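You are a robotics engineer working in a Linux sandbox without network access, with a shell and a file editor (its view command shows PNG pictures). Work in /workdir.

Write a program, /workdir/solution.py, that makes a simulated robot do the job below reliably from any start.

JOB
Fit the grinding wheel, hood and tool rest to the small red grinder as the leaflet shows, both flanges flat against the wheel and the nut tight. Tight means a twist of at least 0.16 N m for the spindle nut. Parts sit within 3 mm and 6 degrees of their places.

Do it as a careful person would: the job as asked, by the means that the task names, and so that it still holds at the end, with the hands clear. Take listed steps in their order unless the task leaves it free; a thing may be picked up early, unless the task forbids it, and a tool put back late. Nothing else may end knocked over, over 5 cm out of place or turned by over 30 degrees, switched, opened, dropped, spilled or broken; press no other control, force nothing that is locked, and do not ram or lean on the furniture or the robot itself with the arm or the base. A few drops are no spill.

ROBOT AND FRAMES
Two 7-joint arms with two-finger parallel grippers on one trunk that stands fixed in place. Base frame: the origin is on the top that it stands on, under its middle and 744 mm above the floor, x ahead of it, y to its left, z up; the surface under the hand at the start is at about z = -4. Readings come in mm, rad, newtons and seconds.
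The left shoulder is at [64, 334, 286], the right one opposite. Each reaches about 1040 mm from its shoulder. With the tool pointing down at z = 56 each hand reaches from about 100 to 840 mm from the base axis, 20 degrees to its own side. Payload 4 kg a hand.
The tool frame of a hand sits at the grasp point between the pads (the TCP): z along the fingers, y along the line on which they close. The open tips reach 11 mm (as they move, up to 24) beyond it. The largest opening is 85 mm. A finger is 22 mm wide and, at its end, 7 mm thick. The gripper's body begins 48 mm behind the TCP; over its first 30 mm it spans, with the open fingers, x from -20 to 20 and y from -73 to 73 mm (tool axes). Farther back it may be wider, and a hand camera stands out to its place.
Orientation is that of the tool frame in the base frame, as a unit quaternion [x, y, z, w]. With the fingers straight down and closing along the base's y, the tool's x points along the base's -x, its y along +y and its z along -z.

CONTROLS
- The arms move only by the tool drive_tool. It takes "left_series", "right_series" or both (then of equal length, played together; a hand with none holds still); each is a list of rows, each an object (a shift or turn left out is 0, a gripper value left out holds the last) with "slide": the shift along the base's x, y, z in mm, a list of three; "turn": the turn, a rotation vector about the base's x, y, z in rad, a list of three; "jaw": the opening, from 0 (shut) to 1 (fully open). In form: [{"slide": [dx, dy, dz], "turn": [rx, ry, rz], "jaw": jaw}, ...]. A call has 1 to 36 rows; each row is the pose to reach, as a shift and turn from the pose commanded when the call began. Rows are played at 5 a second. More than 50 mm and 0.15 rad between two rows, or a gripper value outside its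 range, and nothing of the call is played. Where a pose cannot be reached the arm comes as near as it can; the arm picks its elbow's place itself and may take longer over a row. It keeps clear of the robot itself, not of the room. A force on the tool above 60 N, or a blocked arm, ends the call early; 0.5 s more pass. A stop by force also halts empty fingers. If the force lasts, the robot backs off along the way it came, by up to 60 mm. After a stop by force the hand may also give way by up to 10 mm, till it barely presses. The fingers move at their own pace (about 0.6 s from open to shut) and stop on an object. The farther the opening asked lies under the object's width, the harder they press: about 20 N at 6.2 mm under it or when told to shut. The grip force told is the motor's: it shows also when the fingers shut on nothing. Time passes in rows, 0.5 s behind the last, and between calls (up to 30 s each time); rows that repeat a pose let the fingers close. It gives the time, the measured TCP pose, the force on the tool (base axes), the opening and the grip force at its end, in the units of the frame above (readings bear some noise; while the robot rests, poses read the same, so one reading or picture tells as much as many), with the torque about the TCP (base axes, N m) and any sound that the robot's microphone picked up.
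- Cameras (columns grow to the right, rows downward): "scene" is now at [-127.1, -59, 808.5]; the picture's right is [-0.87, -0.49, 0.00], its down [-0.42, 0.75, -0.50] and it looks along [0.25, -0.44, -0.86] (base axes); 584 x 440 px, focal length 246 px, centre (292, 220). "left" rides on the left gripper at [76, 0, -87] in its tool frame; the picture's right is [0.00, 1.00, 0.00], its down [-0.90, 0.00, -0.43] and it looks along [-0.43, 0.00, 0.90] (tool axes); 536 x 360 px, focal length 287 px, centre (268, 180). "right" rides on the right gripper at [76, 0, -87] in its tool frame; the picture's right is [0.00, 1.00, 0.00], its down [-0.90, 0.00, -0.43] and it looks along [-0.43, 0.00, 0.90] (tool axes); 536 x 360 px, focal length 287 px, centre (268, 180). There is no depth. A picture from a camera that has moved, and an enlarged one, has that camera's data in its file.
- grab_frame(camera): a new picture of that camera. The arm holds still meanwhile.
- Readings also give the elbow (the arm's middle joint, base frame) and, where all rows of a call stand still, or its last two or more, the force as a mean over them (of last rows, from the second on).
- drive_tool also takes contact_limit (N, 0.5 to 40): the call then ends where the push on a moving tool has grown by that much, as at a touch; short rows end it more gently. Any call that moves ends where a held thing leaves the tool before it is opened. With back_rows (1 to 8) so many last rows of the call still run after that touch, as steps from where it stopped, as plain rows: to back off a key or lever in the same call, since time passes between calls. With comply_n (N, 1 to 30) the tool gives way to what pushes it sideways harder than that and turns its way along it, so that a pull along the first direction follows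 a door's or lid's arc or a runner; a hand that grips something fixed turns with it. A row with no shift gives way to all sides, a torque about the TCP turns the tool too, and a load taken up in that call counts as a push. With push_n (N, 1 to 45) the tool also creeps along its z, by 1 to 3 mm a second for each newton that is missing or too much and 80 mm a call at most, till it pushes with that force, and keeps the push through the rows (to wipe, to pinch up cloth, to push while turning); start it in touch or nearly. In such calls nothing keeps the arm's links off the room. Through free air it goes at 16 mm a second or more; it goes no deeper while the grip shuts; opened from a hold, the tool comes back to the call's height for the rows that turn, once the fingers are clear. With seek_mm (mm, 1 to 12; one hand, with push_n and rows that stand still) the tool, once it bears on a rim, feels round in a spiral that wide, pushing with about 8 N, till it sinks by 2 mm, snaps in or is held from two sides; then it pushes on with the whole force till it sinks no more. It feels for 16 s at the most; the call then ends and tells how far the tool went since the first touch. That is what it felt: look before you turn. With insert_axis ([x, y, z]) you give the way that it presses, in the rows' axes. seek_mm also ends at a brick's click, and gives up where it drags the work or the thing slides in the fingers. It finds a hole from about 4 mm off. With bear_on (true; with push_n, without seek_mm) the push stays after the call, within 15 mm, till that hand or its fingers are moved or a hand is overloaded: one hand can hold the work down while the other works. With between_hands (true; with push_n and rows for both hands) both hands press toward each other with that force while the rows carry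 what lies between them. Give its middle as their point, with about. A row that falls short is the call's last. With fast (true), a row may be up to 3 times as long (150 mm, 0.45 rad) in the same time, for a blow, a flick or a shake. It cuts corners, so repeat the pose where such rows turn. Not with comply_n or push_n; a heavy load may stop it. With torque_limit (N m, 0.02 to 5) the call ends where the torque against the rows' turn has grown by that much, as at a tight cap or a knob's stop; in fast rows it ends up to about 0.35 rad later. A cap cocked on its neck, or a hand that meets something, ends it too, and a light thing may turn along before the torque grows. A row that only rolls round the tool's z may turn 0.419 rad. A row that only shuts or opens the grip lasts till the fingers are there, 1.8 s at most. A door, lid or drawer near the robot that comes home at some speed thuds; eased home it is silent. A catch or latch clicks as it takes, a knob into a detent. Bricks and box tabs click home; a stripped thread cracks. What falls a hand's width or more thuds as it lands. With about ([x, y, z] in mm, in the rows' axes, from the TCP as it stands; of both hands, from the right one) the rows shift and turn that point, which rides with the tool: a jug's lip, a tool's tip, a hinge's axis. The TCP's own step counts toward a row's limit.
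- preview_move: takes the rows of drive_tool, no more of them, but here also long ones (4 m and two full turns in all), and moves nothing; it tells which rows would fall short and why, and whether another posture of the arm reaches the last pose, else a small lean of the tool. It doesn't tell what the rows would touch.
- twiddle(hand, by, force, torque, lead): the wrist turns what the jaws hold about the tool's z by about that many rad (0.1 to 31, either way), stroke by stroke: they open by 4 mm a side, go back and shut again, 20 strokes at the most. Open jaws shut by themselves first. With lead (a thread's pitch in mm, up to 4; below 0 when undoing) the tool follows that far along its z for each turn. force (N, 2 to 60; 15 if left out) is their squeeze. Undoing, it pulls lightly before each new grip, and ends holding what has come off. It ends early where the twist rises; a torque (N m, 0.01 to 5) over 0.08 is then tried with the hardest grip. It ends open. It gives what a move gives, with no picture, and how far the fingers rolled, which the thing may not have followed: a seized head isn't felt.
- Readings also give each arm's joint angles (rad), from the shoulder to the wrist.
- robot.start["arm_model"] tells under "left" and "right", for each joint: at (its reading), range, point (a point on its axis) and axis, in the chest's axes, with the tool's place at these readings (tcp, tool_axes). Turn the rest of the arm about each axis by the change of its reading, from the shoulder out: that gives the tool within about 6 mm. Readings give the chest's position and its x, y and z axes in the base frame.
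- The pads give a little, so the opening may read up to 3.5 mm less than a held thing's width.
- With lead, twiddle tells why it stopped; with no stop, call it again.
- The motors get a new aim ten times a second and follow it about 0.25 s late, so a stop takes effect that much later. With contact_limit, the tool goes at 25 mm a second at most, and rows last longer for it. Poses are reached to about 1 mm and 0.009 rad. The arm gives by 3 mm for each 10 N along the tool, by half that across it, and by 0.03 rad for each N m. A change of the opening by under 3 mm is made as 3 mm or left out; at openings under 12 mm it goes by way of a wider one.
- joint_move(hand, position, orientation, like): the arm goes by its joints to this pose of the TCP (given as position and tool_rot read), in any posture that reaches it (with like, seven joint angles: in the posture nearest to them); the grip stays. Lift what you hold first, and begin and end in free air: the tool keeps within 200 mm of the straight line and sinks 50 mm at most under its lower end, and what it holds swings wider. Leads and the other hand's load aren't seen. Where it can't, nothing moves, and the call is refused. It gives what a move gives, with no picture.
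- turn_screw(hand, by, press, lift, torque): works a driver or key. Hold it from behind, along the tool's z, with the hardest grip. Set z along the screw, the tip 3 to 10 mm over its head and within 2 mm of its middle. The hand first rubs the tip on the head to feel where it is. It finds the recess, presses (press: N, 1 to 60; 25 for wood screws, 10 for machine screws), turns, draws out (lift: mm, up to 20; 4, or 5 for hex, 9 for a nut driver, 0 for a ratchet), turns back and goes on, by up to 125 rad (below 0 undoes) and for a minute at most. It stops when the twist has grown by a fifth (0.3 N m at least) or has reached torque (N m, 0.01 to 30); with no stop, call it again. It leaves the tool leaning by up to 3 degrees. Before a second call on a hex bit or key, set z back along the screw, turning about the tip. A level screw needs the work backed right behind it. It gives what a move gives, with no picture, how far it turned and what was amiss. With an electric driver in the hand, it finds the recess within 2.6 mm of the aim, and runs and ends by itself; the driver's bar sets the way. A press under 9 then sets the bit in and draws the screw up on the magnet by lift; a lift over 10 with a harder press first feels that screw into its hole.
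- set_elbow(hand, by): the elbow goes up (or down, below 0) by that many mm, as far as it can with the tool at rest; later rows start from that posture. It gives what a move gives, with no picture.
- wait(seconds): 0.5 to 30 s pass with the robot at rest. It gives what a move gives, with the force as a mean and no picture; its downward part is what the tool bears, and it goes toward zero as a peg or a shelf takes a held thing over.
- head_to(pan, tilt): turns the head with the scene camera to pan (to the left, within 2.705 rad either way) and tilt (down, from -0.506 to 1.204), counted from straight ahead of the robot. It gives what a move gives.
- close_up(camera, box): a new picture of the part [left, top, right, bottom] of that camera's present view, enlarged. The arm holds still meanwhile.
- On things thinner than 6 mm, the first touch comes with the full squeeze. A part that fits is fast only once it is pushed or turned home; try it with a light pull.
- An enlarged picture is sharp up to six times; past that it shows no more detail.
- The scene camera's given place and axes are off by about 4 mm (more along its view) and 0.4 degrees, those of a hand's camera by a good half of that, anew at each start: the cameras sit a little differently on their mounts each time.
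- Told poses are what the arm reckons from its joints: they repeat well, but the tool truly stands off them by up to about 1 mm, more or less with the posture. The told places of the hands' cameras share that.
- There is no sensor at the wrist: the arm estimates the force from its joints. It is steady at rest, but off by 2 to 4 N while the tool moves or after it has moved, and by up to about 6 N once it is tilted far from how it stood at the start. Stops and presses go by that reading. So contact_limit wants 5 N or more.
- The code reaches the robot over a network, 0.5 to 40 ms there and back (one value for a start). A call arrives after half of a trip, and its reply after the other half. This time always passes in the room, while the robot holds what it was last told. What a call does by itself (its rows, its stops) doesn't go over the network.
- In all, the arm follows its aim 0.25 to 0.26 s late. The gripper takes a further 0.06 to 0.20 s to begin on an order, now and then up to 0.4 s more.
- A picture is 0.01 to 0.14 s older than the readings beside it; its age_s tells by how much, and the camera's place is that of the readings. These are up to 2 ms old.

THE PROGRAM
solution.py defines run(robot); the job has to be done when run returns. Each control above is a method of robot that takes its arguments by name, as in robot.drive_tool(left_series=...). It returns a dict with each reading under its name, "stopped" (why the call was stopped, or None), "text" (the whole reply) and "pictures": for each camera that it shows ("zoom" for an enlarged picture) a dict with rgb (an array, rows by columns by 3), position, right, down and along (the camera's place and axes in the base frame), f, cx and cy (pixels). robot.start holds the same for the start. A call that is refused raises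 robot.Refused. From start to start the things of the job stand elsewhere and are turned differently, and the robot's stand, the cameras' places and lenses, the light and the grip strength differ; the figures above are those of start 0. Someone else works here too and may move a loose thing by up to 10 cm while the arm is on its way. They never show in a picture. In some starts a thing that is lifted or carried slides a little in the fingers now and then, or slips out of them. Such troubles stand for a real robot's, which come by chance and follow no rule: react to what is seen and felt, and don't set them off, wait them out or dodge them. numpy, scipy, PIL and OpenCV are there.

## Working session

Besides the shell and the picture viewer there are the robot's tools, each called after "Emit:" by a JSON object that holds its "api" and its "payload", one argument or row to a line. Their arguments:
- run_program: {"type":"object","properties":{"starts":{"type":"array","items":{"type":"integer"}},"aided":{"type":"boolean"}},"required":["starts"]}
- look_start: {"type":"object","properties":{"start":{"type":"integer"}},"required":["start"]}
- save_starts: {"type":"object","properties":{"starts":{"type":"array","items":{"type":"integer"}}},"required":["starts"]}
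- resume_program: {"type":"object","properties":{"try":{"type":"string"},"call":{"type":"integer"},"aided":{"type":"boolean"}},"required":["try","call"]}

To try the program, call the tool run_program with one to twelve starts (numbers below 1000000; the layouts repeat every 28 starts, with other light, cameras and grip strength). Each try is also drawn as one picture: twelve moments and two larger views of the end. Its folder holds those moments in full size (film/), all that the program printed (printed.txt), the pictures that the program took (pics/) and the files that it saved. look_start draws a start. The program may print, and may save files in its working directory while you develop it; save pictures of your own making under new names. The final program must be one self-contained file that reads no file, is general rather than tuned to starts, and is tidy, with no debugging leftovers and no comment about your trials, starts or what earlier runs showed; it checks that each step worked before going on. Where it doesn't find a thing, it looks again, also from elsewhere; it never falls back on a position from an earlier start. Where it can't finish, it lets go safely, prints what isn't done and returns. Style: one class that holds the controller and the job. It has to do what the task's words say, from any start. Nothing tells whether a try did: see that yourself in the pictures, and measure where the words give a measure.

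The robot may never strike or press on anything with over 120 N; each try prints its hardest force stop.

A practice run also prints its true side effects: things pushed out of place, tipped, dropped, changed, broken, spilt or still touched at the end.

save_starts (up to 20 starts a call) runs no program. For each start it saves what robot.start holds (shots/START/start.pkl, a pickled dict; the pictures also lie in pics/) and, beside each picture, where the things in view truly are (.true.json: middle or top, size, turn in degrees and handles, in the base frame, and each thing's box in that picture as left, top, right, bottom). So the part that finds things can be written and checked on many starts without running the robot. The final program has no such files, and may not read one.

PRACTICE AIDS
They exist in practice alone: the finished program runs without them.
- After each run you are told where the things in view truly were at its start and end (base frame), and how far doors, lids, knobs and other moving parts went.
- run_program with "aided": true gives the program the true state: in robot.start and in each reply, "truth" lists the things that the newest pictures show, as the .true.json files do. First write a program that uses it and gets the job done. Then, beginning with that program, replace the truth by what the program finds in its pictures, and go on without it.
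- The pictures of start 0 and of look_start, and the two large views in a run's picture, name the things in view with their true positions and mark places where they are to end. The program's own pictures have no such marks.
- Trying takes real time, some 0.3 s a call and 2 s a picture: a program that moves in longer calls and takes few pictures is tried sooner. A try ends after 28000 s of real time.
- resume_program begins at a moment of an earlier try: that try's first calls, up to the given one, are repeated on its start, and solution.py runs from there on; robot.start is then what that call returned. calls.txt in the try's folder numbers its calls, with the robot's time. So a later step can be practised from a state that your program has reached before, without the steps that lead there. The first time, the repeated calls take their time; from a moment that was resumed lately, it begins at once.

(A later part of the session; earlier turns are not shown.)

```bash
cd /workdir && sed -n 272,485p src/g_job.py
```

```text
                views.append(self.look_at(centre, distance, views, lowest=self.bench + distance - 110))
            except Trouble:
                continue
            yield views[-1], centre

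    def members(self, name):
        if name == "rack":
            return [(RACK, ALONE)] + [(PARTS[part].model, in_rack(part)) for part in self.racked]
        return [({"grinder": GRINDER, "leaflet": LEAFLET}.get(name) or PARTS[name].model, ALONE)]

    def spot(self, name, view, centre, radius):
        """Searches a view for a thing that stands upright, and checks the likely places in close-ups.
        Returns the poses that hold, the best first."""
        lifts, degrees, slack = {
            "grinder": ([shift(z=SPINDLE_HEIGHT) @ shift(x=75)], range(0, 360, 5), 6),
            "leaflet": ([sized(0.94), ALONE, sized(1.06)], range(-150, -29, 4), 8),
            "rack": ([ALONE], range(0, 360, 4), 5)}[name]
        stances = [shift(z=self.bench) @ turn(np.radians(angle) * Z) @ sized(self.size) @ lift
                   for angle in degrees for lift in lifts]
        members, spread = self.members(name), (5, 5, 3 * (name == "leaflet"), 0, 0, 0.1, 0.03 * (name != "rack"))
        guesses, found = search(view, members, stances, self.bench, slack, centre, radius), []
        for score, pose in guesses:
            if score > max(0.25, 0.7 * guesses[0][0]):
                pose = refine([view], members, pose, spread, (1.5 * slack, slack, *COARSE[1:4]))[1]
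                zoom = self.enlarge(view, carry(pose, members[0][0]["edge"][:, :3]), 20)
                confirmed, pose = refine([zoom], members, pose, spread, COARSE[1:])
                if confirmed > 0.4 + 0.15 * (name == "leaflet"):
                    found.append((confirmed + 0.5 * score, pose))
        return [pose for _, pose in ranked(found)]

    def note(self, name, pose):
        """Records where a thing is, and with it the things that go with it."""
        model = self.members(name)[0][0]
        self.things[name] = (model, pose)
        self.note_open(carry(pose, model["edge"][:, :3]))
        if name == "rack":
            self.things.update({part: (PARTS[part].model, pose @ in_rack(part)) for part in self.racked})
        if name == "hood" and upright(pose) and pose[2, 3] < self.bench + 80:
            socket = carry(pose, (0, SOCKET_Y, -45))
            self.things["holder"] = (HOLDER, shift(*socket[:2], self.bench) @ turn(heading(pose) * Z)
                                     @ sized(self.size) @ shift(x=50))
        if name == "grinder":
            self.size = np.linalg.norm(pose[:3, 0])
            self.bench = pose[2, 3] - SPINDLE_HEIGHT * self.size
            self.things["bench"] = (BENCH, shift(z=self.bench))

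    def find(self, name, places):
        """Looks for the grinder or the rack round each of the places in turn."""
        for view, centre in self.views_of(places, 440):
            for pose in self.spot(name, view, centre, 330):
                return self.note(name, pose)
        raise Lost(f"the {name} is not to be found")

    def close_look(self, name, view, rough):
        """Fits a part in a close-up; it lies near the first of the rough poses, but any way round.
        Returns how well the best pose is confirmed, the close-up and the likely poses."""
        model, members = PARTS[name].model, self.members(name)
        middle, span = carry(rough[0], model["middle"]), np.linalg.norm(model["half"])
        zoom = self.enlarge(view, [middle], 1.1 * span + 10)
        stances = [shift(z=middle[2]) @ turn(angle * Z) @ attitude @ sized(self.size) @ shift(*-model["middle"])
                   for attitude in attitudes(name, tumbled=True) for angle in np.arange(16) * np.pi / 8]
        guesses = search(zoom, members, stances, middle[2], span / 12, middle, 0.4 * span + 3, keep=10)
        poses = [refine([zoom], members, guess, (5, 5, 10, 0.2, 0.2, 0.2, 0), np.geomspace(span / 12, 0.25, 7))[1]
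                 for guess in rough[:6] + [guess for _, guess in guesses]]
        poses = distinct(((evidence(support(zoom, model, pose)), pose) for pose in poses), 6, np.inf)
        return share(support(zoom, model, poses[0][1])), zoom, [pose for _, pose in poses]

    def locate(self, name, places, likely=()):
        """Looks for a part round each of the places in turn, and measures it from two sides."""
        model, members = PARTS[name].model, self.members(name)
        span = np.linalg.norm(model["half"])
        distance = min(12 * span + 30, 440)
        stances = [shift(z=self.bench + 5) @ turn(angle * Z) @ sized(self.size) @ standing(model, attitude)
                   for attitude in attitudes(name) for angle in np.arange(0, 2 * np.pi, 2 / np.sqrt(span))]
        for view, centre in self.views_of(places, distance):
            guesses = search(view, members, stances, self.bench, 0.43 * np.sqrt(span), centre, 0.75 * distance, 40)
            guesses, looks = [*likely, *(pose for _, pose in guesses)], []
            while guesses and len(looks) < 6 and all(look[0] < 0.7 for look in looks):
                middles = np.array([carry(pose, model["middle"]) for pose in guesses])
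                near = np.linalg.norm(middles - middles[0], axis=1) < 0.6 * span
                looks.append(self.close_look(name, view, list(itertools.compress(guesses, near))))
                guesses = list(itertools.compress(guesses, ~near))
            for confirmed, zoom, poses in ranked(looks)[:2]:
                if confirmed > 0.45:
                    middle, ray = carry(poses[0], model["middle"]), unit(poses[0][:3, 3] - view["camera"][:3, 3])
                    both = [zoom, self.enlarge(self.look_at(middle, 200 + span, [view]), [middle], 1.1 * span + 20)]
                    _, confirmed, pose = best_of(triangulate(both, model, nudged(pose, depth * ray))
                                                 for pose in poses for depth in (-10, 0, 10))
                    if confirmed > 0.45:
                        return self.note(name, pose)
            likely = ()
        raise Lost(f"the {name} is not to be found")

    def find_leaflets(self):
        pan = self.state["head pan, tilt"][0]
        for swing in (0.7, 0):
            self.call("head_to", pan=0.7 * pan + swing, tilt=0.75)
            view = self.picture("scene")
            for pose in self.spot("leaflet", view, on_level(view, view["centre"], 150), 520):
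                if all(np.linalg.norm(pose[:3, 3] - other[:3, 3]) > 300
                       for name, (_, other) in self.things.items() if "leaflet" in name):
                    self.things[f"leaflet {len(self.things)}"] = (dict(LEAFLET), pose)
                    self.note_open(carry(pose, [(-130, 0, 0), (130, 0, 0)]))

    def measure_grinder(self):
        """Measures the grinder's place and the kit's size from three sides."""
        views = []
        for _ in range(3):
            pose = self.things["grinder"][1]
            views.append(self.look_at(carry(pose, (35, 0, -20)), 250, views[::2]))
            views.append(self.enlarge(views[-1], carry(pose, [(-30, 0, 0), (SPINDLE_END, 0, 0)]), 30))
            confirmed, pose = refine(views, [(GRINDER, ALONE)], pose, (3, 3, 2, 0, 0, 0.03, 0.02), (3, *FINE))
            self.note("grinder", pose)
        if confirmed < 0.35:
            raise Trouble("the grinder does not look as it should")

    def at_grinder(self, x=0.0, y=0.0, z=0.0):
        """The pose of a place on the grinder that is given at the kit's nominal size."""
        return rigid(self.things["grinder"][1] @ shift(x, y, z))

    def round_grinder(self, side):
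        """Places to look at, first those on this side along the spindle."""
        return [self.at_grinder(side * x - 40, y)[:3, 3]
                for x, y in ((310, 20), (310, 20), (-310, 20), (560, 0), (0, 200), (0, -200), (-560, 0), (310, 20))]

    def survey(self):
        """Folds the arms out of the way and finds the things of the job."""
        head = view_of(self.robot.start["pictures"]["scene"])
        gaze = on_level(head, head["centre"], self.bench)
        for self.hand in HANDS:
            self.calibrate()
            self.parked.clear()
            self.park()
        self.parked.update(HANDS)
        self.find_leaflets()
        self.find("grinder", [gaze, gaze] + [(300, y) for y in (0, -400, 400, -650, 650)])
        self.measure_grinder()
        self.locate("hood", self.round_grinder(-1))
        self.locate("tool rest", [self.things["hood"][1][:3, 3], *self.round_grinder(-1)])
        self.find("rack", self.round_grinder(1))

    # ------------------------------------------------------------ planning

    def way_in(self, name):
        """A part's seat, the direction from which it comes, and how far out it meets its spindle or socket."""
        part = PARTS[name]
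        seat = self.at_grinder(*part.seat)
        if name not in STACK:
            return seat, Z, PEG_DEPTH * self.size
        return seat, seat[:3, 0], (SPINDLE_END - part.faces[0] - part.seat[0]) * self.size

    def round_spindle(self, angle):
        return self.at_grinder() @ turn(angle * X) @ inverse(self.at_grinder())

    def on_spindle(self, pose):
        x, y, z = carry(inverse(self.things["grinder"][1]), pose[:3, 3])
        return x < SPINDLE_END + 1 and np.hypot(y, z) < 8

    def stages(self, name):
        """How a part is moved off its seat where its way in begins, and where it ends."""
        _, way, gate = self.way_in(name)
        start = shift(*(gate + (14 if name in STACK else 25)) * way)
        if name != "nut":
            return np.array([start, ALONE])
        end = shift(*(THREAD_START - PARTS[name].seat[0]) * self.size * way)
        return np.array([start, end, self.round_spindle(-0.6) @ end])

    def ease(self, name, poses, ways, before=ALONE[None], after=ALONE[None], useful=True):
        """The cost of a course of the tool, by hand, by pose of the part and by grasp."""
        courses = before @ poses[:, None, None] @ np.array([way.tool for way in ways])[:, None] @ after
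        slant, widths = 1 + courses[..., 2, 2], np.array([way.width for way in ways])
        costs = np.full((len(HANDS), len(poses), len(ways)), np.inf)
        for width in set(widths):
            some = (slant.max(-1) < 0.75) & (widths == width) & useful
            if some.any():
                costs[:, some] = self.effort(courses[some], (width, width + PLAY), [name])
        return np.where(costs < IMPOSSIBLE, costs + 3 * slant.mean(-1), np.inf)

    def resting_poses(self, name, near):
        """Poses in which a part can be left on bare places of the bench."""
        model, bare = PARTS[name].model, np.vstack(self.bare)
        places = bare[:, :3] * (1, 1, 0) + self.bench * Z
        free = np.minimum(bare[:, 3], self.room(places + 10 * Z, skip=("bench", name)))
        costs = (squeeze(free - 0.7 * model["half"].max(), 80) + np.linalg.norm(places - near, axis=1) / 600
                 + np.linalg.norm(places - self.at_grinder()[:3, 3], axis=1) / 600)
        if not len(places):
            raise Trouble("the bench has no bare place")
        poses = []
        for _ in range(5):
            place = places[costs.argmin()]
            costs = costs + 2 * (np.linalg.norm(places - place, axis=1) < 100)
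            poses += [shift(*place) @ turn(angle * Z) @ rigid(sized(self.size) @ standing(model, attitude))
                      for attitude in attitudes(name)[:{"hood": 3, "tool rest": 5}.get(name, 1)]
                      for angle in np.arange(8) * np.pi / 4]
        return np.array(poses)

    def plan(self, name):
        """The easiest way to take a part to its seat, or else to a pose from which it can get there."""
        ways, starts = grasps(name, self.size), likenesses(name, self.things[name][1])
        goals = np.array([self.way_in(name)[0] @ turn(roll * X) for roll in (ROLLS if name in STACK else [0])])
        own = np.add.outer([0.4 * (hand in self.parked) for hand in HANDS], [way.cost for way in ways])[:, None]
        take = self.ease(name, starts, ways, after=APPROACH) + own
        put = self.ease(name, goals, ways, before=self.stages(name))
        costs = take.min(1, keepdims=True) + put
        final = np.isfinite(costs).any()
        if not final:
            goals = self.resting_poses(name, starts[0, :3, 3])
            onward = put.min(1, keepdims=True) + own
            between = self.ease(name, goals, ways, after=APPROACH[::2],
                                useful=np.isfinite(take).any((0, 1)) | (onward < onward.min() + 2).any((0, 1)))
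            remaining = (between + onward).min((0, 2)).clip(None, IMPOSSIBLE)
            costs = take.min(1, keepdims=True) + between + remaining[:, None]
        side, goal, way = np.unravel_index(costs.argmin(), costs.shape)
        if np.isinf(costs.min()):
```

```bash
cd /workdir && cat src/d_vision.py src/f_grasp.py
```

```text
# ---------------------------------------------------------------- pictures

def view_of(picture, mount=np.eye(4), screens=()):
    """A picture with its camera's pose. Screens are (model, pose) pairs that hide things in it."""
    axes = np.column_stack([picture["right"], picture["down"], picture["along"]])
    camera = pose_of(picture["position"], Rotation.from_matrix(axes).as_matrix())
    rgb = np.asarray(picture["rgb"], np.float32)
    return {"camera": camera @ mount, "f": picture["f"], "centre": np.array([picture["cx"], picture["cy"]]),
            "rgb": rgb, "tone": np.log(cv2.GaussianBlur(rgb, (0, 0), 0.6) + 0.5 * rgb.mean() + 1),
            "screens": list(screens)}


def to_pixels(view, local):
    return view["centre"] + view["f"] * local[..., :2] / np.maximum(local[..., 2:], 1.0)


def project(view, points):
    return to_pixels(view, carry(inverse(view["camera"]), points))


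def on_level(view, pixels, z):
    """Where the rays through pixels meet the level plane at z."""
    flat = (np.asarray(pixels, float) - view["centre"]) / view["f"]
    rays = np.concatenate([flat, np.ones_like(flat[..., :1])], -1) @ view["camera"][:3, :3].T
    eye = view["camera"][:3, 3]
    return eye + rays * (z - eye[2]) / np.minimum(rays[..., 2:], -1e-3)


def in_sight(view, points, skip=None):
    pixels = project(view, points)
    seen = ((pixels > 2) & (pixels < np.array(view["rgb"].shape[1::-1]) - 2)).all(-1)
    for model, pose in view["screens"]:
        if model is not skip:
            back = inverse(pose)
            seen[seen] = ~hidden(model, carry(back, points[seen]), carry(back, view["camera"][:3, 3]))
    return seen


def seen_edges(view, model, pose):
    points, tangents = outline(model, carry(inverse(pose), view["camera"][:3, 3]))
    seen = in_sight(view, carry(pose, points), skip=model)
    return points[seen], tangents[seen]


def sample(image, pixels):
    """Bilinear samples at a two-dimensional array of pixel places."""
    grid = np.asarray(pixels, np.float32) - 0.5
    return cv2.remap(image, grid[..., 0], grid[..., 1], cv2.INTER_LINEAR, borderMode=cv2.BORDER_REPLICATE)


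def probe(view, model, pose, reach):
    """The picture's edges that lie within reach of each seen edge point, across it."""
    points, tangents = seen_edges(view, model, pose)
    if len(points) < 3:
        return None
    local = inverse(view["camera"]) @ pose
    pixels = to_pixels(view, carry(local, points))
    along = unit(to_pixels(view, carry(local, points + 0.1 * tangents)) - pixels)
    normals = np.stack([-along[:, 1], along[:, 0]], 1)
    zoom = view["f"] / np.median(carry(local, points)[:, 2])
    half = int(np.clip(reach * zoom, 2, 60)) + 3
    steps = np.arange(-half, half + 1.0)
    across = pixels[:, None] + steps[:, None] * normals[:, None]
    strips = [np.mean([sample(view["tone"], across + (k + j) * along[:, None]) for j in (-0.5, 0.5)], 0)
              for k in (-2, 0, 2)]
    slopes = np.array([strip[:, 2:] - strip[:, :-2] for strip in strips])
    mean = slopes.mean(0)
    strength = np.sqrt(np.maximum((mean ** 2).sum(-1) - 1.5 * slopes.var(0).sum(-1), 0))
    before, middle, after = strength[:, :-2], strength[:, 1:-1], strength[:, 2:]
    peak = (middle > before) & (middle >= after)
    offsets = steps[2:-2] + peak * 0.5 * (before - after) / np.minimum(before - 2 * middle + after, -1e-9)
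    halo = cv2.dilate(middle.astype(np.float32), np.ones((1, 7), np.uint8))
    weights = peak * middle ** 2 / (middle ** 2 + 0.07 ** 2) * (middle > 0.3 * halo)
    return {"points": points, "pixels": pixels, "normals": normals,
            "offsets": offsets, "weights": weights, "zoom": zoom}


def fit(scene, spread, blurs):
    """Adjusts parameters till the edges of scene(parameters), a list of (view, model, pose), lie on
    the pictures' edges. The parameters start at 0 and are expected within about their spread; blurs
    are the distances over which edges attract, stage by stage. Returns the parameters and, for each
    entry of the scene, the numbers of edge points that are confirmed and that are in sight."""
    spread = np.asarray(spread, float)
    values = np.zeros(len(spread))

    def misses(trial):
        return [((project(view, carry(pose, found["points"])) - found["pixels"]) * found["normals"]).sum(1)
                for (view, _, pose), found in zip(scene(trial), probes) if found]

    for blur in blurs:
        probes = [probe(view, model, pose, 3 * blur) for view, model, pose in scene(values)]
        live = [found for found in probes if found]
        if not live:
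            break
        rates = [np.stack(columns, 1) / 1e-3
                 for columns in zip(*(misses(values + 1e-3 * step) for step in np.diag(spread)))]
        change = np.zeros(len(spread))
        for _ in range(8):
            matrix, pull = np.eye(len(spread)), -values / spread
            for found, rate in zip(live, rates):
                sigma = max(0.7, blur * found["zoom"])
                odds = found["weights"] * np.exp(-0.5 * ((found["offsets"] - (rate @ change)[:, None]) / sigma) ** 2)
                total = odds.sum(1) + 1e-9
                weight = total / (total + 0.15) / sigma ** 2
                matrix += rate.T @ (rate * weight[:, None])
                pull += rate.T @ (weight * (odds * found["offsets"]).sum(1) / total)
            change = np.linalg.solve(matrix, pull)
        values = values + change * spread
    return values, np.array([support(*entry) for entry in scene(values)])


def support(view, model, pose):
    """The numbers of edge points that the picture confirms, and that are in sight."""
    found = probe(view, model, pose, 0.5)
    if not found:
        return 0.0, 0
    near = np.abs(found["offsets"]) < max(1.0, 0.25 * found["zoom"])
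    return (found["weights"] * near).max(1).sum(), len(near)


def share(counts):
    confirmed, in_view = np.reshape(counts, (-1, 2)).sum(0)
    return confirmed / (in_view + 5)


def evidence(counts):
    """How much speaks for a pose: the more edges are in sight and confirmed, the more."""
    return np.sum(np.dot(counts, (1, -0.4)))


def ranked(results):
    """Results that begin with their score, the best first."""
    return sorted(results, key=lambda result: -result[0])


def best_of(results):
    return ranked(results)[0]


def distinct(results, keep, apart):
    """The best of some (score, pose) pairs, without those that lie near a better one and are turned like it."""
    best = []
    for score, pose in ranked(results):
        if len(best) < keep and all(np.linalg.norm(pose[:3, 3] - other[:3, 3]) > apart
                                    or np.linalg.norm(pose[:3, :3] - other[:3, :3]) > 0.6 for _, other in best):
            best.append((score, pose))
    return best


def refine(views, members, pose, spread, blurs, axes=np.eye(3)):
    """Fits the pose of a thing whose members are (model, pose) pairs. The spread is that of its shift and
    its turn along the axes, and of its size. Returns the share of its edges that is confirmed, and the pose."""
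    def placed(values):
        return nudged(pose, axes @ values[:3], axes @ values[3:6]) @ sized(1 + values[6])

    values, counts = fit(lambda trial: [(view, model, placed(trial) @ local)
                                        for view in views for model, local in members],
                         np.maximum(spread, 1e-7), blurs)
    return share(counts), placed(values)


def triangulate(views, model, pose):
    """Fits a pose in two views whose rays may miss each other a little.
    Returns the evidence for it, the lesser share that is confirmed, and the pose."""
    skew = unit(np.cross(*(pose[:3, 3] - view["camera"][:3, 3] for view in views)))

    def scene(trial):
        return [(view, model, nudged(pose, trial[:3] + miss * trial[6] * skew, trial[3:6]))
                for view, miss in zip(views, (1, 0))]

    values, counts = fit(scene, (5, 5, 10, 0.1, 0.1, 0.1, 1), np.geomspace(3, 0.25, 6))
    return evidence(counts), min(map(share, counts)), scene(values)[1][2]


def cue_maps(view, slack, bench):
    """Maps of where edges of eight directions lie within slack pixels, followed by one for each tint."""
    tone = view["tone"]
    across, down = cv2.Sobel(tone, -1, 1, 0) / 4, cv2.Sobel(tone, -1, 0, 1) / 4
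    spot = cv2.getStructuringElement(cv2.MORPH_ELLIPSE, (2 * int(slack) + 1,) * 2)
    maps = []
    for cos, sin in ((np.cos(angle), np.sin(angle)) for angle in np.arange(8) * np.pi / 8):
        slope = (np.linalg.norm(across * cos + down * sin, axis=2)
                 - 1.5 * np.linalg.norm(down * cos - across * sin, axis=2)).clip(0)
        near = cv2.GaussianBlur(cv2.dilate(slope ** 2 / (slope ** 2 + 0.08 ** 2), spot), (0, 0), slack / 2)
        maps.append(near - 0.8 * cv2.blur(near, (int(12 * slack),) * 2))
    grid = np.stack(np.meshgrid(np.arange(4, tone.shape[1], 8), np.arange(4, tone.shape[0], 8)), -1)
    ground = on_level(view, grid, bench + 36)
    clear = in_sight(view, ground)
    close = clear & (np.linalg.norm((ground - view["camera"][:3, 3])[..., :2], axis=-1) < 600)
    ground_tone = np.median(tone[4::8, 4::8][close | ~close.any()], 0)
    maps += [cv2.GaussianBlur(((tone - ground_tone) @ tint).clip(0, 1), (0, 0), slack / 2) - 0.3
             for tint in TINTS.values()]
    corners = cv2.cornerMinEigenVal(tone.mean(2), int(5 * slack))
    maps.append((corners / 0.002).clip(0, 1) - 0.3)
    maps = np.array(maps, np.float32) * cv2.resize(clear.astype(np.float32), tone.shape[1::-1])
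    maps[:, [0, -1]] = 0
    return maps


def cues(view, members, pose, count=70):
    """Points of a thing in the base frame, each with the number of the map that should show it."""
    edges, paints = [], []
    for model, local in members:
        placed = pose @ local
        points, tangents = outline(model, carry(inverse(placed), view["camera"][:3, 3]))
        along = project(view, carry(placed, points + 0.1 * tangents)) - project(view, carry(placed, points))
        direction = np.round(np.arctan2(along[:, 0], -along[:, 1]) * 8 / np.pi) % 8
        edges.append(np.column_stack([carry(placed, points), direction]))
        paints.append(np.column_stack([carry(placed, model["paint"][:, :3]), model["paint"][:, 3] + 8]))
    edges = np.vstack(edges)
    return edges[np.linspace(0, len(edges) - 1, count).astype(int)], np.vstack(paints)


def search(view, members, stances, bench, slack, centre, radius, keep=5):
    """The likeliest poses of a thing that stands within radius of centre in one of the stances, which
    are its poses at x = y = 0. Slack is the search's grain in mm."""
    eye, height = view["camera"][:3, 3], view["rgb"].shape[0]
    zoom = view["f"] / np.linalg.norm(eye - (*centre[:2], bench))
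    slack = max(slack, 1.5 / zoom)
    maps = cue_maps(view, slack * zoom, bench)
    maps = maps.reshape(-1, maps.shape[2])
    back = inverse(view["camera"])
    tiles = int(np.ceil(4 * radius / (eye[2] - bench)))
    strips = np.array_split(np.arange(-radius, radius + 1, 1.2 * slack), tiles)
    found = []
    for xs, ys in itertools.product(strips, repeat=2):
        places = np.stack(np.meshgrid(xs + centre[0], ys + centre[1], [0.0]), -1).reshape(-1, 3)
        places = places[np.linalg.norm(places[:, :2] - centre[:2], axis=1) <= radius]
        places = places[in_sight(dict(view, screens=()), places + bench * Z)][:32000]
        if not len(places):
            continue
        middle = places.mean(0)
        offsets = ((places - middle) @ back[:3, :3].T).astype(np.float32)
        for stance in stances:
            edges, paints = cues(view, members, shift(*middle) @ stance)
            rows = np.vstack([edges, paints])
            weights = np.r_[np.full(len(edges), 1 / len(edges)), np.full(len(paints), 0.5 / len(paints))]
            x, y, z = offsets.T[:, :, None] + carry(back, rows[:, :3]).T[:, None].astype(np.float32)
            scale = np.float32(view["f"]) / np.maximum(z, 1)
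            across = x * scale + np.float32(view["centre"][0] - 0.5)
            down = (y * scale + np.float32(view["centre"][1] - 0.5)).clip(0, height - 1)
            scores = cv2.remap(maps, across, down + (height * rows[:, 3]).astype(np.float32),
                               cv2.INTER_NEAREST) @ weights.astype(np.float32)
            found.append((scores.max(), shift(*places[scores.argmax()]) @ stance))
    return distinct(found, keep, 4 * slack)


def bare_places(view, bench):
    """Places round which the view shows nothing but the bench, each with the radius that is free."""
    span = np.arange(-300, 301, 5)
    grid = np.stack(np.meshgrid(span, span, [0]), -1)[:, :, 0] + on_level(view, view["centre"], bench)
    seen, tone = in_sight(dict(view, screens=()), grid), sample(view["tone"], project(view, grid))
    light = tone.mean(-1)
    hue = tone - light[..., None]
    plain = (seen & (np.linalg.norm(hue - np.median(hue[seen], 0), axis=-1) < 0.09)
             & (np.abs(light - cv2.blur(light, (5, 5))) < 0.1) & (np.abs(light - np.median(light[seen])) < 0.4))
    free = 5 * cv2.distanceTransform(np.pad(plain, 1).astype(np.uint8), cv2.DIST_L2, 3)[1:-1:6, 1:-1:6]
    return np.column_stack([grid[::6, ::6][free > 45], free[free > 45]])


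# ---------------------------------------------------------------- ways to hold the parts
# A pinch is the pose of the finger tips, with z back along the fingers, the width between them and a cost.

Grasp = collections.namedtuple("Grasp", "tool width cost")
Plan = collections.namedtuple("Plan", "hand grasp start goal final")
ROLLS = (0, *np.outer((0.15, 0.3, 0.5, 0.75, 1.05, 1.4, 1.75, 2.1, 2.45, 2.8), (-1, 1)).ravel(), np.pi)
APPROACH = np.array([shift(z=-back) for back in (130, 45, 0)])
ACROSS = turn(np.pi / 2 * Z)
PLAY = 10


def by_corner(x, lean):
    """Finger tips that slant to a round part's axis, with their leading corner at x."""
    return shift(x, 0, 8 * (lean - 0.8)) @ turn(lean * Y) @ shift(x=11)


def ring_pinches(name, size):
    part = PARTS[name]
    free = min((BOARD + part.radius - part.pocket[3]) * size - 2.4, 8)
    square = [(shift(x=out) @ turn(lean * Y) @ shift(z=-over), part.width, (out / 11) ** 2 + (8 - over) / 6)
              for out in (0, 3, 6, 9, 11) for lean in (0, -0.2, 0.2, -0.4, 0.4) for over in {8, free, 0.7 * free}]
    pinches = square + [(ABOUT_FACE @ tips, width, cost + 2) for tips, width, cost in square if "flange" in name]
    rim = min(np.abs(part.faces)) * size
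    for flip, face in zip((ABOUT_FACE, ALONE), part.faces):
        bites = [(-rim - 2.5, part.width, 1.5), (1.1 - rim, part.width, 1.2 + 2 / rim)]
        bites.append((rim + 1.1, 24.2, 2.3) if abs(face) * size > rim + 4 else (max(rim - 6, -rim), part.width, 2.3))
        if "flange" in name or flip is ALONE:
            pinches += [(flip @ by_corner(x, lean), width, cost)
                        for x, width, cost in bites for lean in (0.55, 0.8, 1.05, 1.28)]
    return pinches


def wheel_pinches(size):
    """By its faces; or, for a wheel that lies, between its rim and its bore."""
    return ([(flip @ shift(z=out * size) @ ACROSS, 16, (out - 30) / 10)
             for out in (30, 44) for flip in (ALONE, ABOUT_FACE)]
            + [(shift(y=side * size) @ by_corner(8 * size - 5, 0.8), 53, 2) for side in (-36, 36)])


def site_pinches(sites, size):
    """From all round each site, which is a pose with y along the closing line, a width and a cost."""
    return [(rigid(sized(size) @ site) @ turn(angle * Y) @ shift(aside, 0, -depth) @ flip, width,
             cost + abs(aside) / 30 + (17 - depth) ** 2 / 200)
            for site, width, cost in sites for angle in np.arange(24) * np.pi / 12
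            for aside in (0, -6, 6) for depth in (5, 11, 17) for flip in (ALONE, ABOUT_FACE)]


HOOD_SITES = ([(shift(0, SOCKET_Y, 8) @ ACROSS, 12, 0), (shift(0, SOCKET_Y, -25), 12, 1.5)]
              + [(turn(angle * X) @ shift(y=71) @ ACROSS, 32, 1 + angle) for angle in (0.5, 0.9, 1.3)]
              + [(turn(angle * X) @ shift(x, y), width, 2 + angle) for angle in (0.4, 1.1, 1.8)
                 for x, y, width in ((14, 72.1, 3.8), (-15, 64.9, 18.3))])
REST_SITES = ([(shift(z=-4) @ ACROSS, 48, 0)] + [(shift(x, 0, -4), 32, 0.4 + abs(x) / 20) for x in (0, -14, 14)]
              + [(shift(0, 0.5, -40) @ side, 12, 1) for side in (ALONE, ACROSS)]
              + [(shift(x, y, -5) @ turn(np.pi / 2 * X), 10, 1.5) for x, y in ((0, 10), (-17, 3), (17, 3))])


@functools.lru_cache(None)
def grasps(name, size):
    """Ways to hold a part, with the tool's pose given in the part's frame."""
    if name in STACK:
        pinches = wheel_pinches(size) if name == "wheel" else ring_pinches(name, size)
    else:
        pinches = site_pinches(HOOD_SITES if name == "hood" else REST_SITES, size)
    if name == "hood":  # its shell would hide the peg from a camera on that side
        pinches = [(tips, width, cost + (tips[1, 0] < 0)) for tips, width, cost in pinches]
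    found = [Grasp(tips @ DOWN @ shift(z=-tip_reach(width * size)), width * size, cost)
             for tips, width, cost in pinches]
    points = size * PARTS[name].model["edge"][:, :3]

    def clear(grasp):
        x, _, z = carry(inverse(grasp.tool), points).T
        return (z > -42 - (np.abs(x) - 45).clip(0)).all() and all(
            gaps(fingers(grasp.width + play), grasp.tool, points).min() > 1.4 for play in (4, PLAY))

    return found if name in STACK else list(filter(clear, found))


def likenesses(name, pose):
    """The poses in which a part looks the same as in this one, the upright ones first."""
    if name not in STACK:
        return np.array([rigid(pose)])
    level = rigid(pose) @ turn(np.arctan2(-pose[2, 1], pose[2, 2]) * X)
    flips = [ALONE] if "flange" in name else [ALONE, ABOUT_FACE]
    return np.array([level @ flip @ turn(roll * X) for roll in ROLLS for flip in flips])


def attitudes(name, tumbled=False):
    """But for its heading: the usual ways a part rests, the steady ones first; or else all ways it may lean."""
    if name in STACK:
        leans = (0, 0.4, 0.8, 1.2, 1.57) if tumbled else (0, 0.9, 1.57)
        return [turn(lean * Y) for lean in (*leans, *np.negative(leans[1:] if "flange" in name else ()))]
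    if tumbled:
        return [turn(lean * Y) @ turn(roll * X) for lean in np.linspace(-np.pi / 2, np.pi / 2, 7)
                for roll in np.linspace(0, 2 * np.pi, int(11.5 * np.cos(lean)) + 1, endpoint=False)]
    if name == "hood":
        return [turn(spin) for spin in (0.768 * X, 1.57 * Y, -1.57 * Y, 0 * X, -2.4 * X)]
    return [turn(spin) for spin in (0 * X, 1.35 * X, -1.35 * X, 1.17 * Y, -1.17 * Y, -3 * X)]


def standing(model, attitude):
    """The pose in which a model in this attitude stands on z = 0, with its middle over the origin."""
    middle, low = carry(attitude, model["middle"]), carry(attitude, model["edge"][:, :3]).min(0)
    return shift(-middle[0], -middle[1], -low[2]) @ attitude
```

```bash
cd /workdir && cat src/e_arm.py hook.py tmp/drop.py; cat lg.sh mk.sh; ls; ls runs 2>/dev/null | tail -5
```

```text
# ---------------------------------------------------------------- the robot

UPPER_ARM, FOREARM, HAND, FULL_OPENING = 420.8, 314.3, 309.6, 85.0
JOINT_SIGNS = {"right": np.array([1, 1, -1, 1, -1, 1, -1]), "left": np.array([-1, 1, 1, 1, 1, 1, 1])}
SWIVELS = np.linspace(-1.0, 1.0, 11)
TRUNK = model_of(block((-80, -48, 0), (50, 48, 170)) + block((-200, -25, 170), (25, 25, 700))
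                 + block((-260, -110, 700), (-40, 110, 900)))
COLUMN = model_of(drum(0, 50, 700, 50) + drum(0, 75, 8, 75))
BENCH = model_of(block((-3000, -3000, -100), (3000, 3000, 0)))


def tip_reach(width):
    """How far the finger tips stand beyond the TCP at this opening."""
    return np.sqrt(57.5 ** 2 - (width / 2 - 5.7) ** 2) - 33.4


@functools.lru_cache(None)
def fingers(width):
    """The gripper as its own camera sees it, in the tool's frame."""
    tip, half, pieces = tip_reach(width), width / 2, []
    for side in (-1, 1):
        inner, seam, outer, root = side * half, side * (half + 1.6), side * (half + 6.65), tip - 37.5
        for y in (inner, seam, outer):
            pieces += line((11, y, root + 1), (11, y, tip - 3), 2)
        pieces += line((-11, inner, root + 12), (-11, inner, tip - 3), 2)
        pieces += line((-8, inner, tip), (8, inner, tip), 2) + line((-10, inner, root), (10, inner, root), 2)
        for z in (root, tip - 3.45):
            pieces += line((11, seam, z), (11, outer, z), 1)
        for x, near, far, low, high in ((11, 0, 6.65, root, tip), (9, 6.65, 14, root, tip - 17),
                                        (19.5, 3, 45, -80, root - 1)):
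            y = sorted((side * (half + near), side * (half + far)))
            pieces += block((-x, y[0], low), (x, y[1], high))
    return model_of(pieces)


def hand_balls(width):
    """Balls that wrap the hand, in the tool's frame: place, radius and the room wanted round each."""
    tip, half = tip_reach(width), width / 2
    rows = [(0, 0, z, 46, 35) for z in range(-120, -320, -48)]
    for side in (-1, 1):
        rows += [(x * wide, side * (half + y), tip - z, 1, 2)
                 for x in (-1, 0, 1) for y in (1, 6) for wide, z in ((10, 1), (10, 8), (10, 20), (10, 36))]
        rows += [(x, side * (half + 9), tip - 50, 5, 3) for x in (-14.5, 14.5)]
        rows += [(0, side * (half + 9), tip - 28, 7, 5), (0, side * (half + 15), tip - 50, 14, 6)]
        rows += [(x, side * y, -50, 2, 6) for x in (-18, 18) for y in (8, 35, 62)]
        rows += [(0, side * y, -75, 22, 12) for y in (16, 51)] + [(70, side * 25, -105, 28, 25)]
    return np.array(rows, float)


def roll_bend_roll(axes):
    return np.stack([np.arctan2(axes[..., 1, 2], axes[..., 0, 2]), np.arccos(axes[..., 2, 2].clip(-1, 1)),
                     np.arctan2(axes[..., 2, 1], -axes[..., 2, 0])], -1)


def solve_arm(shoulder, tools):
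    """Joint angles by tool pose and swivel of the elbow, and the wrist's distance by tool pose."""
    wrists = tools[:, :3, 3] - HAND * tools[:, :3, 2] - shoulder
    distance = np.linalg.norm(wrists, axis=1)
    span = distance.clip(110, UPPER_ARM + FOREARM - 0.01)[:, None, None]
    out = unit(wrists)[:, None]
    side = unit(np.cross(Z, out))
    along = (UPPER_ARM ** 2 - FOREARM ** 2 + span ** 2) / (2 * span)
    bow = np.cos(SWIVELS)[:, None] * np.cross(out, side) + np.sin(SWIVELS)[:, None] * side
    elbows = along * out + np.sqrt(UPPER_ARM ** 2 - along ** 2) * bow
    upper, fore = unit(elbows), unit(wrists[:, None] - elbows)
    hinge = unit(np.cross(upper, fore))
    wrist_axes = np.stack([np.cross(hinge, fore), hinge, fore], -2) @ (tools[:, None, :3, :3] * [-1, -1, 1])
    return np.concatenate([roll_bend_roll(np.stack([np.cross(hinge, upper), hinge, upper], -1)),
                           np.arccos((upper * fore).sum(-1, keepdims=True).clip(-1, 1)),
                           roll_bend_roll(wrist_axes)], -1), distance


def squeeze(room, wanted):
    """A cost that is 0 with the room wanted, 1 with none, and soars beyond."""
    lack = 1 - room / wanted
    return lack.clip(0, 1) ** 2 + (lack > 1) * (8 + 2 * lack)


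def strain(shoulder, courses):
    """How hard each course, a series of tool poses, is on the joints; and the posture to begin it in."""
    joints, distance = solve_arm(shoulder, courses.reshape(-1, 4, 4))
    joints = joints.reshape(*courses.shape[:2], len(SWIVELS), 7)
    distance = distance.reshape(*courses.shape[:2], 1)
    rolls = np.abs(np.unwrap(joints[..., 4::2], axis=1))
    cost = (squeeze(distance - 249, 35) + squeeze(726 - distance, 50) + squeeze(2.0 - joints[..., 5], 0.2)
            + squeeze(joints[..., 5] - 0.15, 0.3) + squeeze(2.98 - rolls, 0.3).sum(-1)).max(1) + SWIVELS ** 2
    return cost.min(1), joints[np.arange(len(cost)), 0, cost.argmin(1)]


def polar(shoulder, tool, last_joint):
    """A tool pose as the wrist's bearing, distance and height, and the tool's tilt and spin seen from
    there. The spin is counted the way the last joint is wound."""
    wrist = tool[:3, 3] - HAND * tool[:3, 2] - shoulder
    bearing = np.arctan2(wrist[1], wrist[0])
    facing = turn(-bearing * Z) @ tool @ DOWN
    tilt = unit(np.cross(Z, facing[:3, 2])) * np.arccos(facing[2, 2].clip(-1, 1))
    spin = wrap(heading(turn(-tilt) @ facing) + last_joint) - last_joint
    return np.array([bearing, np.hypot(*wrist[:2]), wrist[2], *tilt[:2], spin])


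def from_polar(shoulder, values):
    bearing, distance, height, tilt_x, tilt_y, spin = values
    return (shift(*shoulder) @ turn(bearing * Z) @ shift(distance, 0, height) @ turn((tilt_x, tilt_y, 0))
            @ turn(spin * Z) @ DOWN @ shift(z=HAND))




# ---- dev hook
import pickle, time, traceback, sys, builtins
_max = builtins.max
np.set_printoptions(suppress=True, precision=1, linewidth=200)
_log = open('log.txt', 'w'); _F = {'n': 0, 'self': None, 'last': None}
def P(*a):
    builtins.print('%4d %5.0f' % (len(_F.get('rec', [])), _F['self'].state['time_s'] if _F['self'] else 0), *a, file=_log, flush=True)
def _ps(T): return '%s y%.1f t%.1f k%.3f' % (T[:3, 3], np.degrees(heading(T)), np.degrees(np.arccos(rigid(T)[2, 2].clip(-1, 1))), np.linalg.norm(T[:3, 0]))
def _overlay(view, items, k=1.0):
    im = np.ascontiguousarray((255 * (view['rgb'][:, :, ::-1] / 255.) ** .8).astype(np.uint8))
    for model, pose in items:
        f = probe(view, model, pose, .5)
        if not f: continue
        ok = (f['weights'] * (np.abs(f['offsets']) < max(1, .25 * f['zoom']))).max(1)
        for p, o in zip(f['pixels'], ok):
            cv2.circle(im, tuple(((p - .5) * 16).astype(int).tolist()), 14, (0, 255, 0) if o > .4 else (255, 0, 255), -1, cv2.LINE_AA, 4)
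    return cv2.resize(im, (536, 360))
_fit = fit
def _ov(tag, S, extra=''):
    V = {}
    for v, m, p in S: V.setdefault(id(v['rgb']), (v, []))[1].append((m, p))
    _F['n'] += 1; counts = np.array([support(*e) for e in S])
    cv2.imwrite('o%03d_%s.jpg' % (_F['n'], tag.replace(' ', '')), np.hstack([_overlay(*x) for x in list(V.values())[-2:]]))
    P('  fit', _F['n'], tag, 'share %.2f' % share(counts), int(counts[:, 1].sum()), _ps(S[0][2]), 'f%d' % S[-1][0]['f'], extra)
def fit(scene, spread, blurs):
    values, counts = _fit(scene, spread, blurs)
    fr = sys._getframe(1)
    while fr.f_code.co_name not in vars(Fitter): fr = fr.f_back
    if fr.f_code.co_name in ('spot', 'measure_grinder'): _ov(fr.f_code.co_name + '_' + str(fr.f_locals.get('name', '')), scene(values))
    return values, counts
_best_of = best_of
def best_of(results):
    r = _best_of(results); fr = sys._getframe(1); L = fr.f_locals; n = fr.f_code.co_name
    vs = {'sight': lambda: [L['zoom']], 'locate': lambda: L['both'], 'measure_held': lambda: L['views'][1:]}.get(n)
    if vs:
        T = r[-1] @ L['members'][0][1] if n == 'measure_held' else r[-1]
        _ov(n + '_' + L['name'], [(v, PARTS[L['name']].model, T) for v in vs()], 'min %.2f ' % r[1] + _cmp(0, L['name'], T) if n == 'locate' else '')
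    return r
_search = search
def search(*a, **k):
    t = time.process_time(); r = _search(*a, **k); P('  search %.1fs' % (time.process_time() - t), ['%.2f' % s for s, _ in r[:5]]); return r
_NAMES = {'collar': 'spacer collar', 'inner flange': 'wheel flange', 'outer flange': 'wheel flange', 'bush': 'reducing bush', 'wheel': 'grinding wheel', 'nut': 'spindle nut', 'hood': 'wheel hood', 'tool rest': 'tool rest', 'rack': 'wheel rack', 'leaflet': 'leaflet', 'holder': 'peg holder'}
_MID = {'inner flange': (-2.5, 0, 0), 'outer flange': (2.5, 0, 0), 'hood': (0, 23.3, 9.7), 'tool rest': (0, 0, -24.1), 'rack': (0, 0, 16), 'leaflet': (0, 0, 132.5), 'holder': (0, 0, 17)}
def _cmp(self, name, pose):
    key = 'leaflet' if 'leaflet' in name else name
    T = [t for t in _F.get('truth', []) if t['name'] == _NAMES.get(key)]
    if not T: return ''
    c = carry(pose, _MID.get(key, (0, 0, 0))); t = min(T, key=lambda t: np.linalg.norm(c - t['centre']))
    return 'ERR %s true %s yaw %s tilt %s' % (c - t['centre'], t['centre'], t['yaw'], t['tilt'])
def _wrap(name, after=None):
    f = getattr(Fitter, name, None)
    if f is None: return
    def g(self, *a, **k):
        _F['self'] = self
        try: r = f(self, *a, **k)
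        except Trouble as e:
            if _F['last'] is not e: P('!!', name, e)
            _F['last'] = e; raise
        if after: after(self, r, *a, **k)
        return r
    setattr(Fitter, name, g)
def _call(self, r, control, **k):
    _F.setdefault('rec', []).append((control, k, {a: ({c: {x: y for x, y in p.items() if x != 'rgb'} for c, p in b.items()} if a == 'pictures' else b) for a, b in r.items()}))
    if r.get('truth'):
        names = {t['name'] for t in r['truth']}
        _F['truth'] = [t for t in _F.get('truth', []) if t['name'] not in names or t['name'] == 'leaflet' and t not in r['truth']] + r['truth']
    ex = [l for l in r['text'].split('\n') if not l.startswith(('left', 'right', 'chest', 'head', 'time'))]
    if ex and control in ('drive_tool', 'joint_move', 'wait'): P('  text', control, ex)
_wrap('call', _call)
_wrap('note', lambda s, r, name, pose: P('note', name, _ps(pose), _cmp(s, name, pose)))
_wrap('find_leaflets', lambda s, r: [P('note', n, _ps(p), _cmp(s, n, p)) for n, (_, p) in s.things.items() if 'leaflet' in n])
_wrap('by_joints', lambda s, r, g, j: P('  jm', s.hand, sys._getframe(2).f_code.co_name, g[:3, 3], j, s.reading('joint angles') * JOINT_SIGNS[s.hand]))
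_wrap('travel', lambda s, r, c, *a, **k: P('  travel', s.hand, c[0][:3, 3], 'tilt %.2f' % np.arccos(-c[0][2, 2].clip(-1, 1)), s.reading('joint angles') * JOINT_SIGNS[s.hand], 'plan', s.posture(c)))
_tilt = lambda T: np.degrees(np.arccos(-T[2, 2].clip(-1, 1)))
_wrap('plan', lambda s, r, n: P('PLAN', n, r.hand, 'final' if r.final else 'REGRASP ' + _ps(r.goal), 'w%.0f c%.1f' % r.grasp[1:], 'tips', carry(r.grasp.tool, (0, 0, tip_reach(r.grasp.width))), 'z', r.grasp.tool[:3, 2], 'x', r.grasp.tool[:3, 0], 'tilts %.0f %.0f' % (_tilt(r.start @ r.grasp.tool), _tilt(r.goal @ r.grasp.tool))))
_wrap('sight', lambda s, r, n, *a, **k: P('sight', n, _ps(r), _cmp(s, n, r)))
_wrap('close_look', lambda s, r, n, v, m: _ov('close_' + n, [(r[1], PARTS[n].model, r[2][0])], _cmp(s, n, r[2][0])))
_wrap('off_seat', lambda s, r, n: P('OFF', n, '%.1f %.3f' % tuple(r), (inverse(s.way_in(n)[0]) @ s.things[n][1])[:3, 3]))
_wrap('measure_held', lambda s, r: P('held', s.held[0], s.held[1][:3, 3], _cmp(s, s.held[0], s.tool() @ s.held[1]), 'G', _ps(s.things['grinder'][1])))
def _pushed(s, r, home, *a):
    R = s.at_grinder()[:3, :3]; P('push', r, difference(home, s.tool())[0] @ R, 'F', s.reading('contact_force') @ R, _cmp(s, s.held[0], s.tool() @ s.held[1]))
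_wrap('push_home', _pushed); _wrap('ease_on_wheel', _pushed)
_wrap('start_thread', lambda s, r, w: P('thread', r, '%.1f' % (s.lag()[0] @ w)))
_wrap('turn_nut', lambda s, r, st, p: _F.setdefault('tw', []).append('%d:%d' % (len(st) - 1, 100 * r)))
_wrap('tighten', lambda s, r: P('TWISTS', *_F.pop('tw')))
for _n in ('take', 'insert', 'find', 'locate', 'set_down', 'let_go', 'advance'): _wrap(_n)
def _pic(s, v, *a, **k):
    if _F.get('keep'): _F.setdefault('views', []).append((len(_F['rec']), {k: (cv2.imencode('.png', x.astype(np.uint8))[1] if k == 'rgb' else x) for k, x in v.items() if k != 'tone'}, _F.get('truth'), s.size, s.bench))
_wrap('picture', _pic)
_MODELS = dict({n: p.model for n, p in PARTS.items()}, G=GRINDER, R=RACK, H=HOLDER, B=BENCH, T=TRUNK, C=COLUMN)
def _save(self, tag):
    d = {k: v for k, v in vars(self).items() if k not in ('robot', 'state')}; d['held'] = d['held'] and tuple(d['held'])
    with open('state_%s.pkl' % tag.replace(' ', ''), 'wb') as f:
        p = pickle.Pickler(f); p.persistent_id = lambda o: next((n for n, m in _MODELS.items() if o is m), None); p.dump((len(_F['rec']), d))
def _load(f):
    u = pickle.Unpickler(f); u.persistent_load = _MODELS.get; return u.load()
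_fp0 = Fitter.fit_part
def _fp1(self, name): _save(self, name); return _fp0(self, name)
Fitter.fit_part = _fp1
_run = run
def run(robot):
    t = time.process_time()
    try: _run(robot)
    except Exception:
        P(traceback.format_exc()); builtins.print(traceback.format_exc()[-100:])
    P('cpu %.0f' % (time.process_time() - t))
    if _F.get('views'):
        with open('views.pkl', 'wb') as f:
            p = pickle.Pickler(f); p.persistent_id = lambda o: next((n for n, m in _MODELS.items() if o is m), None); p.dump(_F['views'])
    pickle.dump(({a: ({c: {x: y for x, y in p.items() if x != 'rgb'} for c, p in b.items()} if a == 'pictures' else b) for a, b in robot.start.items()}, _F.get('rec')), open('rec.pkl', 'wb'))
_F['keep'] = True
import random
_play = Fitter.play; _D = {'done': {}, 'rows': None}
def _drop_play(self, poses, opening=None, **k):
    n = self.held and self.held.name
    if not n: _D['rows'] = None
    elif n in DROPS and _D['done'].get(n, 0) < 1 and not k:
        if _D['rows'] is None: _D['rows'] = random.randint(4, 22)
        if len(poses) > _D['rows']:
            i = _D['rows']; _D['done'][n] = 1; poses = poses[:i + 4]
            steps = [difference(self.aim[self.hand], p) for p in poses]
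            rows = [{'slide': s.tolist(), 'turn': t.tolist(), 'jaw': 0 if j < i else float(min(1, (self.held.width + 4) / 85))} for j, (s, t) in enumerate(steps)]
            rows += [rows[-1]] * 2 + [dict(rows[-1], jaw=0)]
            st = self.call('drive_tool', **{self.hand + '_series': rows})['stopped']
            self.aim[self.hand] = self.tool() if st else poses[-1]
            P('DROPPED', n, i, self.tool()[:3, 3]); _save(self, 'drop' + n)
            return _play(self, [self.aim[self.hand]])
        _D['rows'] -= len(poses)
    return _play(self, poses, opening, **k)
Fitter.play = _drop_play
_fp = Fitter.fit_part
def _fit_part(self, name):
    try: _fp(self, name)
    except Trouble as e:
        P('GIVEUP', name, e); _print('GIVEUP', name); self.free_hand(); self.held = None
Fitter.fit_part = _fit_part
def _quick(self): self.things['nut'] = (NUT, self.way_in('nut')[0]); raise Lost('skip tighten')
Fitter.tighten = _quick
_print = print
def print(*a): pass
DROPS = list(PARTS)
#!/bin/bash
# lg.sh RUN START FROMCALL TOCALL [exclude-regex]
awk -v a=$3 -v b=$4 '$1~/^[0-9]+$/ && $1+0>=a && $1+0<=b' runs/$(printf %03d $1)_start$2/log.txt | grep -Ev "${5:-  fit|  text|search}" | sed 's/  */ /g; s/k1.000//' | cut -c1-${W:-170}
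#!/bin/bash
cd /workdir; if [ "$1" = final ]; then cat src/[a-z]_*.py > solution.py; else cat src/[a-z]_*.py hook.py $1 > solution.py; fi; python -m py_compile solution.py && (python -m pyflakes solution.py 2>/dev/null | head; wc -l solution.py)
__pycache__
base.py
dev.py
ed.py
ev.py
ex1.py
ex2.py
fitfing.py
fitgr.py
fithd.py
fitrk.py
hook.py
lay.py
lg.sh
mk.sh
mont.py
old
ov.py
pics
rc.py
rs.py
runs
shots
show.py
solution.py
src
start0
t.py
t2.py
tab.py
tmp
tw.py
025_start11
025_start12
026_start11
027_start11
027_start12
```

```bash
cd /workdir && W=200 ./lg.sh 27 11 95 135 '  text|  jm|leaflet|note grinder|OFF nut|search|close_' ; cat rc.py ov.py rs.py
```

```text
 95 136 travel left [256.5 35.4 159. ] tilt 0.36 [ 0.2 0.5 -1.3 2.3 0.7 0.5 0.1] plan [-0.8 0.2 -0. 2.3 -0.6 0.5 1.3]
 100 141 travel left [216.1 -12.3 211.8] tilt 0.33 [-0.7 0.5 -1. 1.9 0.8 1.2 -0.1] plan [-1.4 0.3 0. 1.9 0.4 1. 0.2]
 102 141 fit 30 locate_collar share 0.11 257 [252.5 -2.8 119. ] y80.7 t1.6 k0.957 f1024 min 0.12 ERR [-11.5 -4.8 120. ] true [264.0, 2.0, -1.0] yaw 9.0 tilt 0
 105 145 travel left [209.1 -24. 155.4] tilt 0.33 [-0.8 0.6 -1. 2. 0.9 1.1 -0.3] plan [-1.4 0.4 0. 2. 0.5 0.8 0.1]
 110 152 travel left [263.7 21.1 114.5] tilt 0.18 [-0.3 0.5 -0.7 2.2 0.5 0.5 -0.9] plan [-0.9 0.4 0. 2.2 -0.2 0.4 -0.2]
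 112 152 fit 32 locate_collar share 0.50 285 [264.1 1.4 -1.5] y-114.2 t90.2 k0.957 f1022 min 0.76 ERR [ 0.1 -0.6 -0.5] true [264.0, 2.0, -1.0] yaw 9.0 tilt 0
 112 152 note collar [264.1 1.4 -1.5] y-114.2 t90.2 k0.957 ERR [ 0.1 -0.6 -0.5] true [264.0, 2.0, -1.0] yaw 9.0 tilt 0
 112 152 PLAN collar left final w22 c2.3 tips [ 8.1 0. -7.9] z [-0.7 -0. -0.7] x [ 0.7 0. -0.7] tilts 44 46
 115 160 travel left [252.5 -96.2 117.8] tilt 0.76 [-1.3 1.1 0. 0.9 0.2 1.8 -2.8] plan [-1.4 1.1 0.2 0.9 0.1 1.8 -2.7]
 116 160 fit 33 sight_collar share 0.75 150 [264.5 1.2 -1.3] y63.8 t89.4 k0.957 f1433 
 116 160 sight collar [264.5 1.2 -1.3] y63.8 t89.4 k0.957 ERR [ 0.5 -0.8 -0.3] true [264.0, 2.0, -1.0] yaw 9.0 tilt 0
 118 161 fit 34 sight_collar share 0.86 148 [264.5 1.4 -1.2] y84.9 t89.3 k0.957 f1249 
 118 161 sight collar [264.5 1.4 -1.2] y84.9 t89.3 k0.957 ERR [ 0.5 -0.6 -0.2] true [264.0, 2.0, -1.0] yaw 9.0 tilt 0
 126 185 travel left [253.3 -40.5 98.3] tilt 0.80 [-1. 1.1 -0.5 1.1 0.6 1.8 0. ] plan [-1.3 1. 0. 1.2 0.3 1.7 0.3]
 128 185 fit 35 measure_held_collar share 0.44 126 [255.8 -14.7 81.8] y-94.6 t4.8 k0.978 f819 
 128 185 held collar [-6.1 -0.4 29.8] ERR [ 0.8 -0. -13.3] true [255.0, -15.0, 95.0] yaw 166.0 tilt 143 G [262.2 68.6 89.8] y-94.2 t0.0 k0.957
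 132 197 push True [-12.6 2.6 8.7] F [-1.9 1.7 1.8] ERR [ 1. 1. -12.8] true [264.0, 74.0, 112.0] yaw 166.0 tilt 146
import sys,pickle,numpy as np
np.set_printoptions(suppress=True,precision=1)
r,s,a,b=map(int,sys.argv[1:5]); st,rec=pickle.load(open(f'runs/{r:03d}_start{s}/rec.pkl','rb')); h='right'
for i,(c,k,R) in enumerate(rec,1):
    for hh in('left','right'):
        if hh+'_series' in k or k.get('hand')==hh: h=hh
    if a<=i<=b and h+'_position' in R and c not in('close_up','grab_frame'):
        rows=k.get(h+'_series',[]); ex=[l for l in R['text'].split('\n') if not l.startswith(('left','right','chest','head','time'))]
        print(i,c[:5],len(rows),rows[-1].get('jaw','') if rows else '','t%.1f'%R['time_s'],np.array(R[h+'_position']),'F',np.array(R[h+'_contact_force']),'w',R[h+'_gripper_width'],'g',R[h+'_finger_force'],ex or '')
import sys,glob,cv2,numpy as np
from mont import mont
# ov.py RUN:START:n,n,n ...
ims=[]
for a in sys.argv[1:]:
    r,s,ns=a.split(':'); d=f'runs/{int(r):03d}_start{s}'
    for n in ns.split(','):
        f=glob.glob(f'{d}/pics/{int(n[1:]):03d}_*.png' if n[0]=='p' else f'{d}/film/{int(n[1:]):02d}_*' if n[0]=='f' else f'{d}/o{int(n):03d}_*')[0]; im=cv2.imread(f)
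        parts=[cv2.resize(im,(536,360))] if n[0] in 'pf' else np.split(im,im.shape[1]//536,1)
        for p in parts:
            p=p.copy(); cv2.putText(p,f'{s}:{n}',(3,14),0,.5,(0,255,255)); ims.append(p)
mont(ims,'tmp/m.png',min(3,len(ims)) if len(ims)!=4 else 2,1)
# rs.py RUN START PART EXP.py : solution.py that resumes with the saved state and runs experiment(self)
import sys,base64,pickle,subprocess,io
r,s,part,exp=sys.argv[1:5]; b=open(f'runs/{int(r):03d}_start{s}/state_{part}.pkl','rb').read()
u=pickle.Unpickler(io.BytesIO(b)); u.persistent_load=lambda x:x; n=u.load()[0]
open('tmp/res.py','w').write(open(exp).read()+f'''
import base64, io
def _run(robot):
    self = Fitter.__new__(Fitter); vars(self).update(_load(io.BytesIO(base64.b64decode({base64.b64encode(b)!r})))[1]); self.robot, self.state = robot, robot.start; self.held = self.held and Held(*self.held)
    robot.start.setdefault('pictures', {{}})
    for h in HANDS: robot.start['pictures'][h] = self.call('grab_frame', camera=h)['pictures'][h]
    experiment(self)
''')
subprocess.run(['./mk.sh','tmp/res.py']); print(f'{int(r):03d}_start{s} call',n)
```

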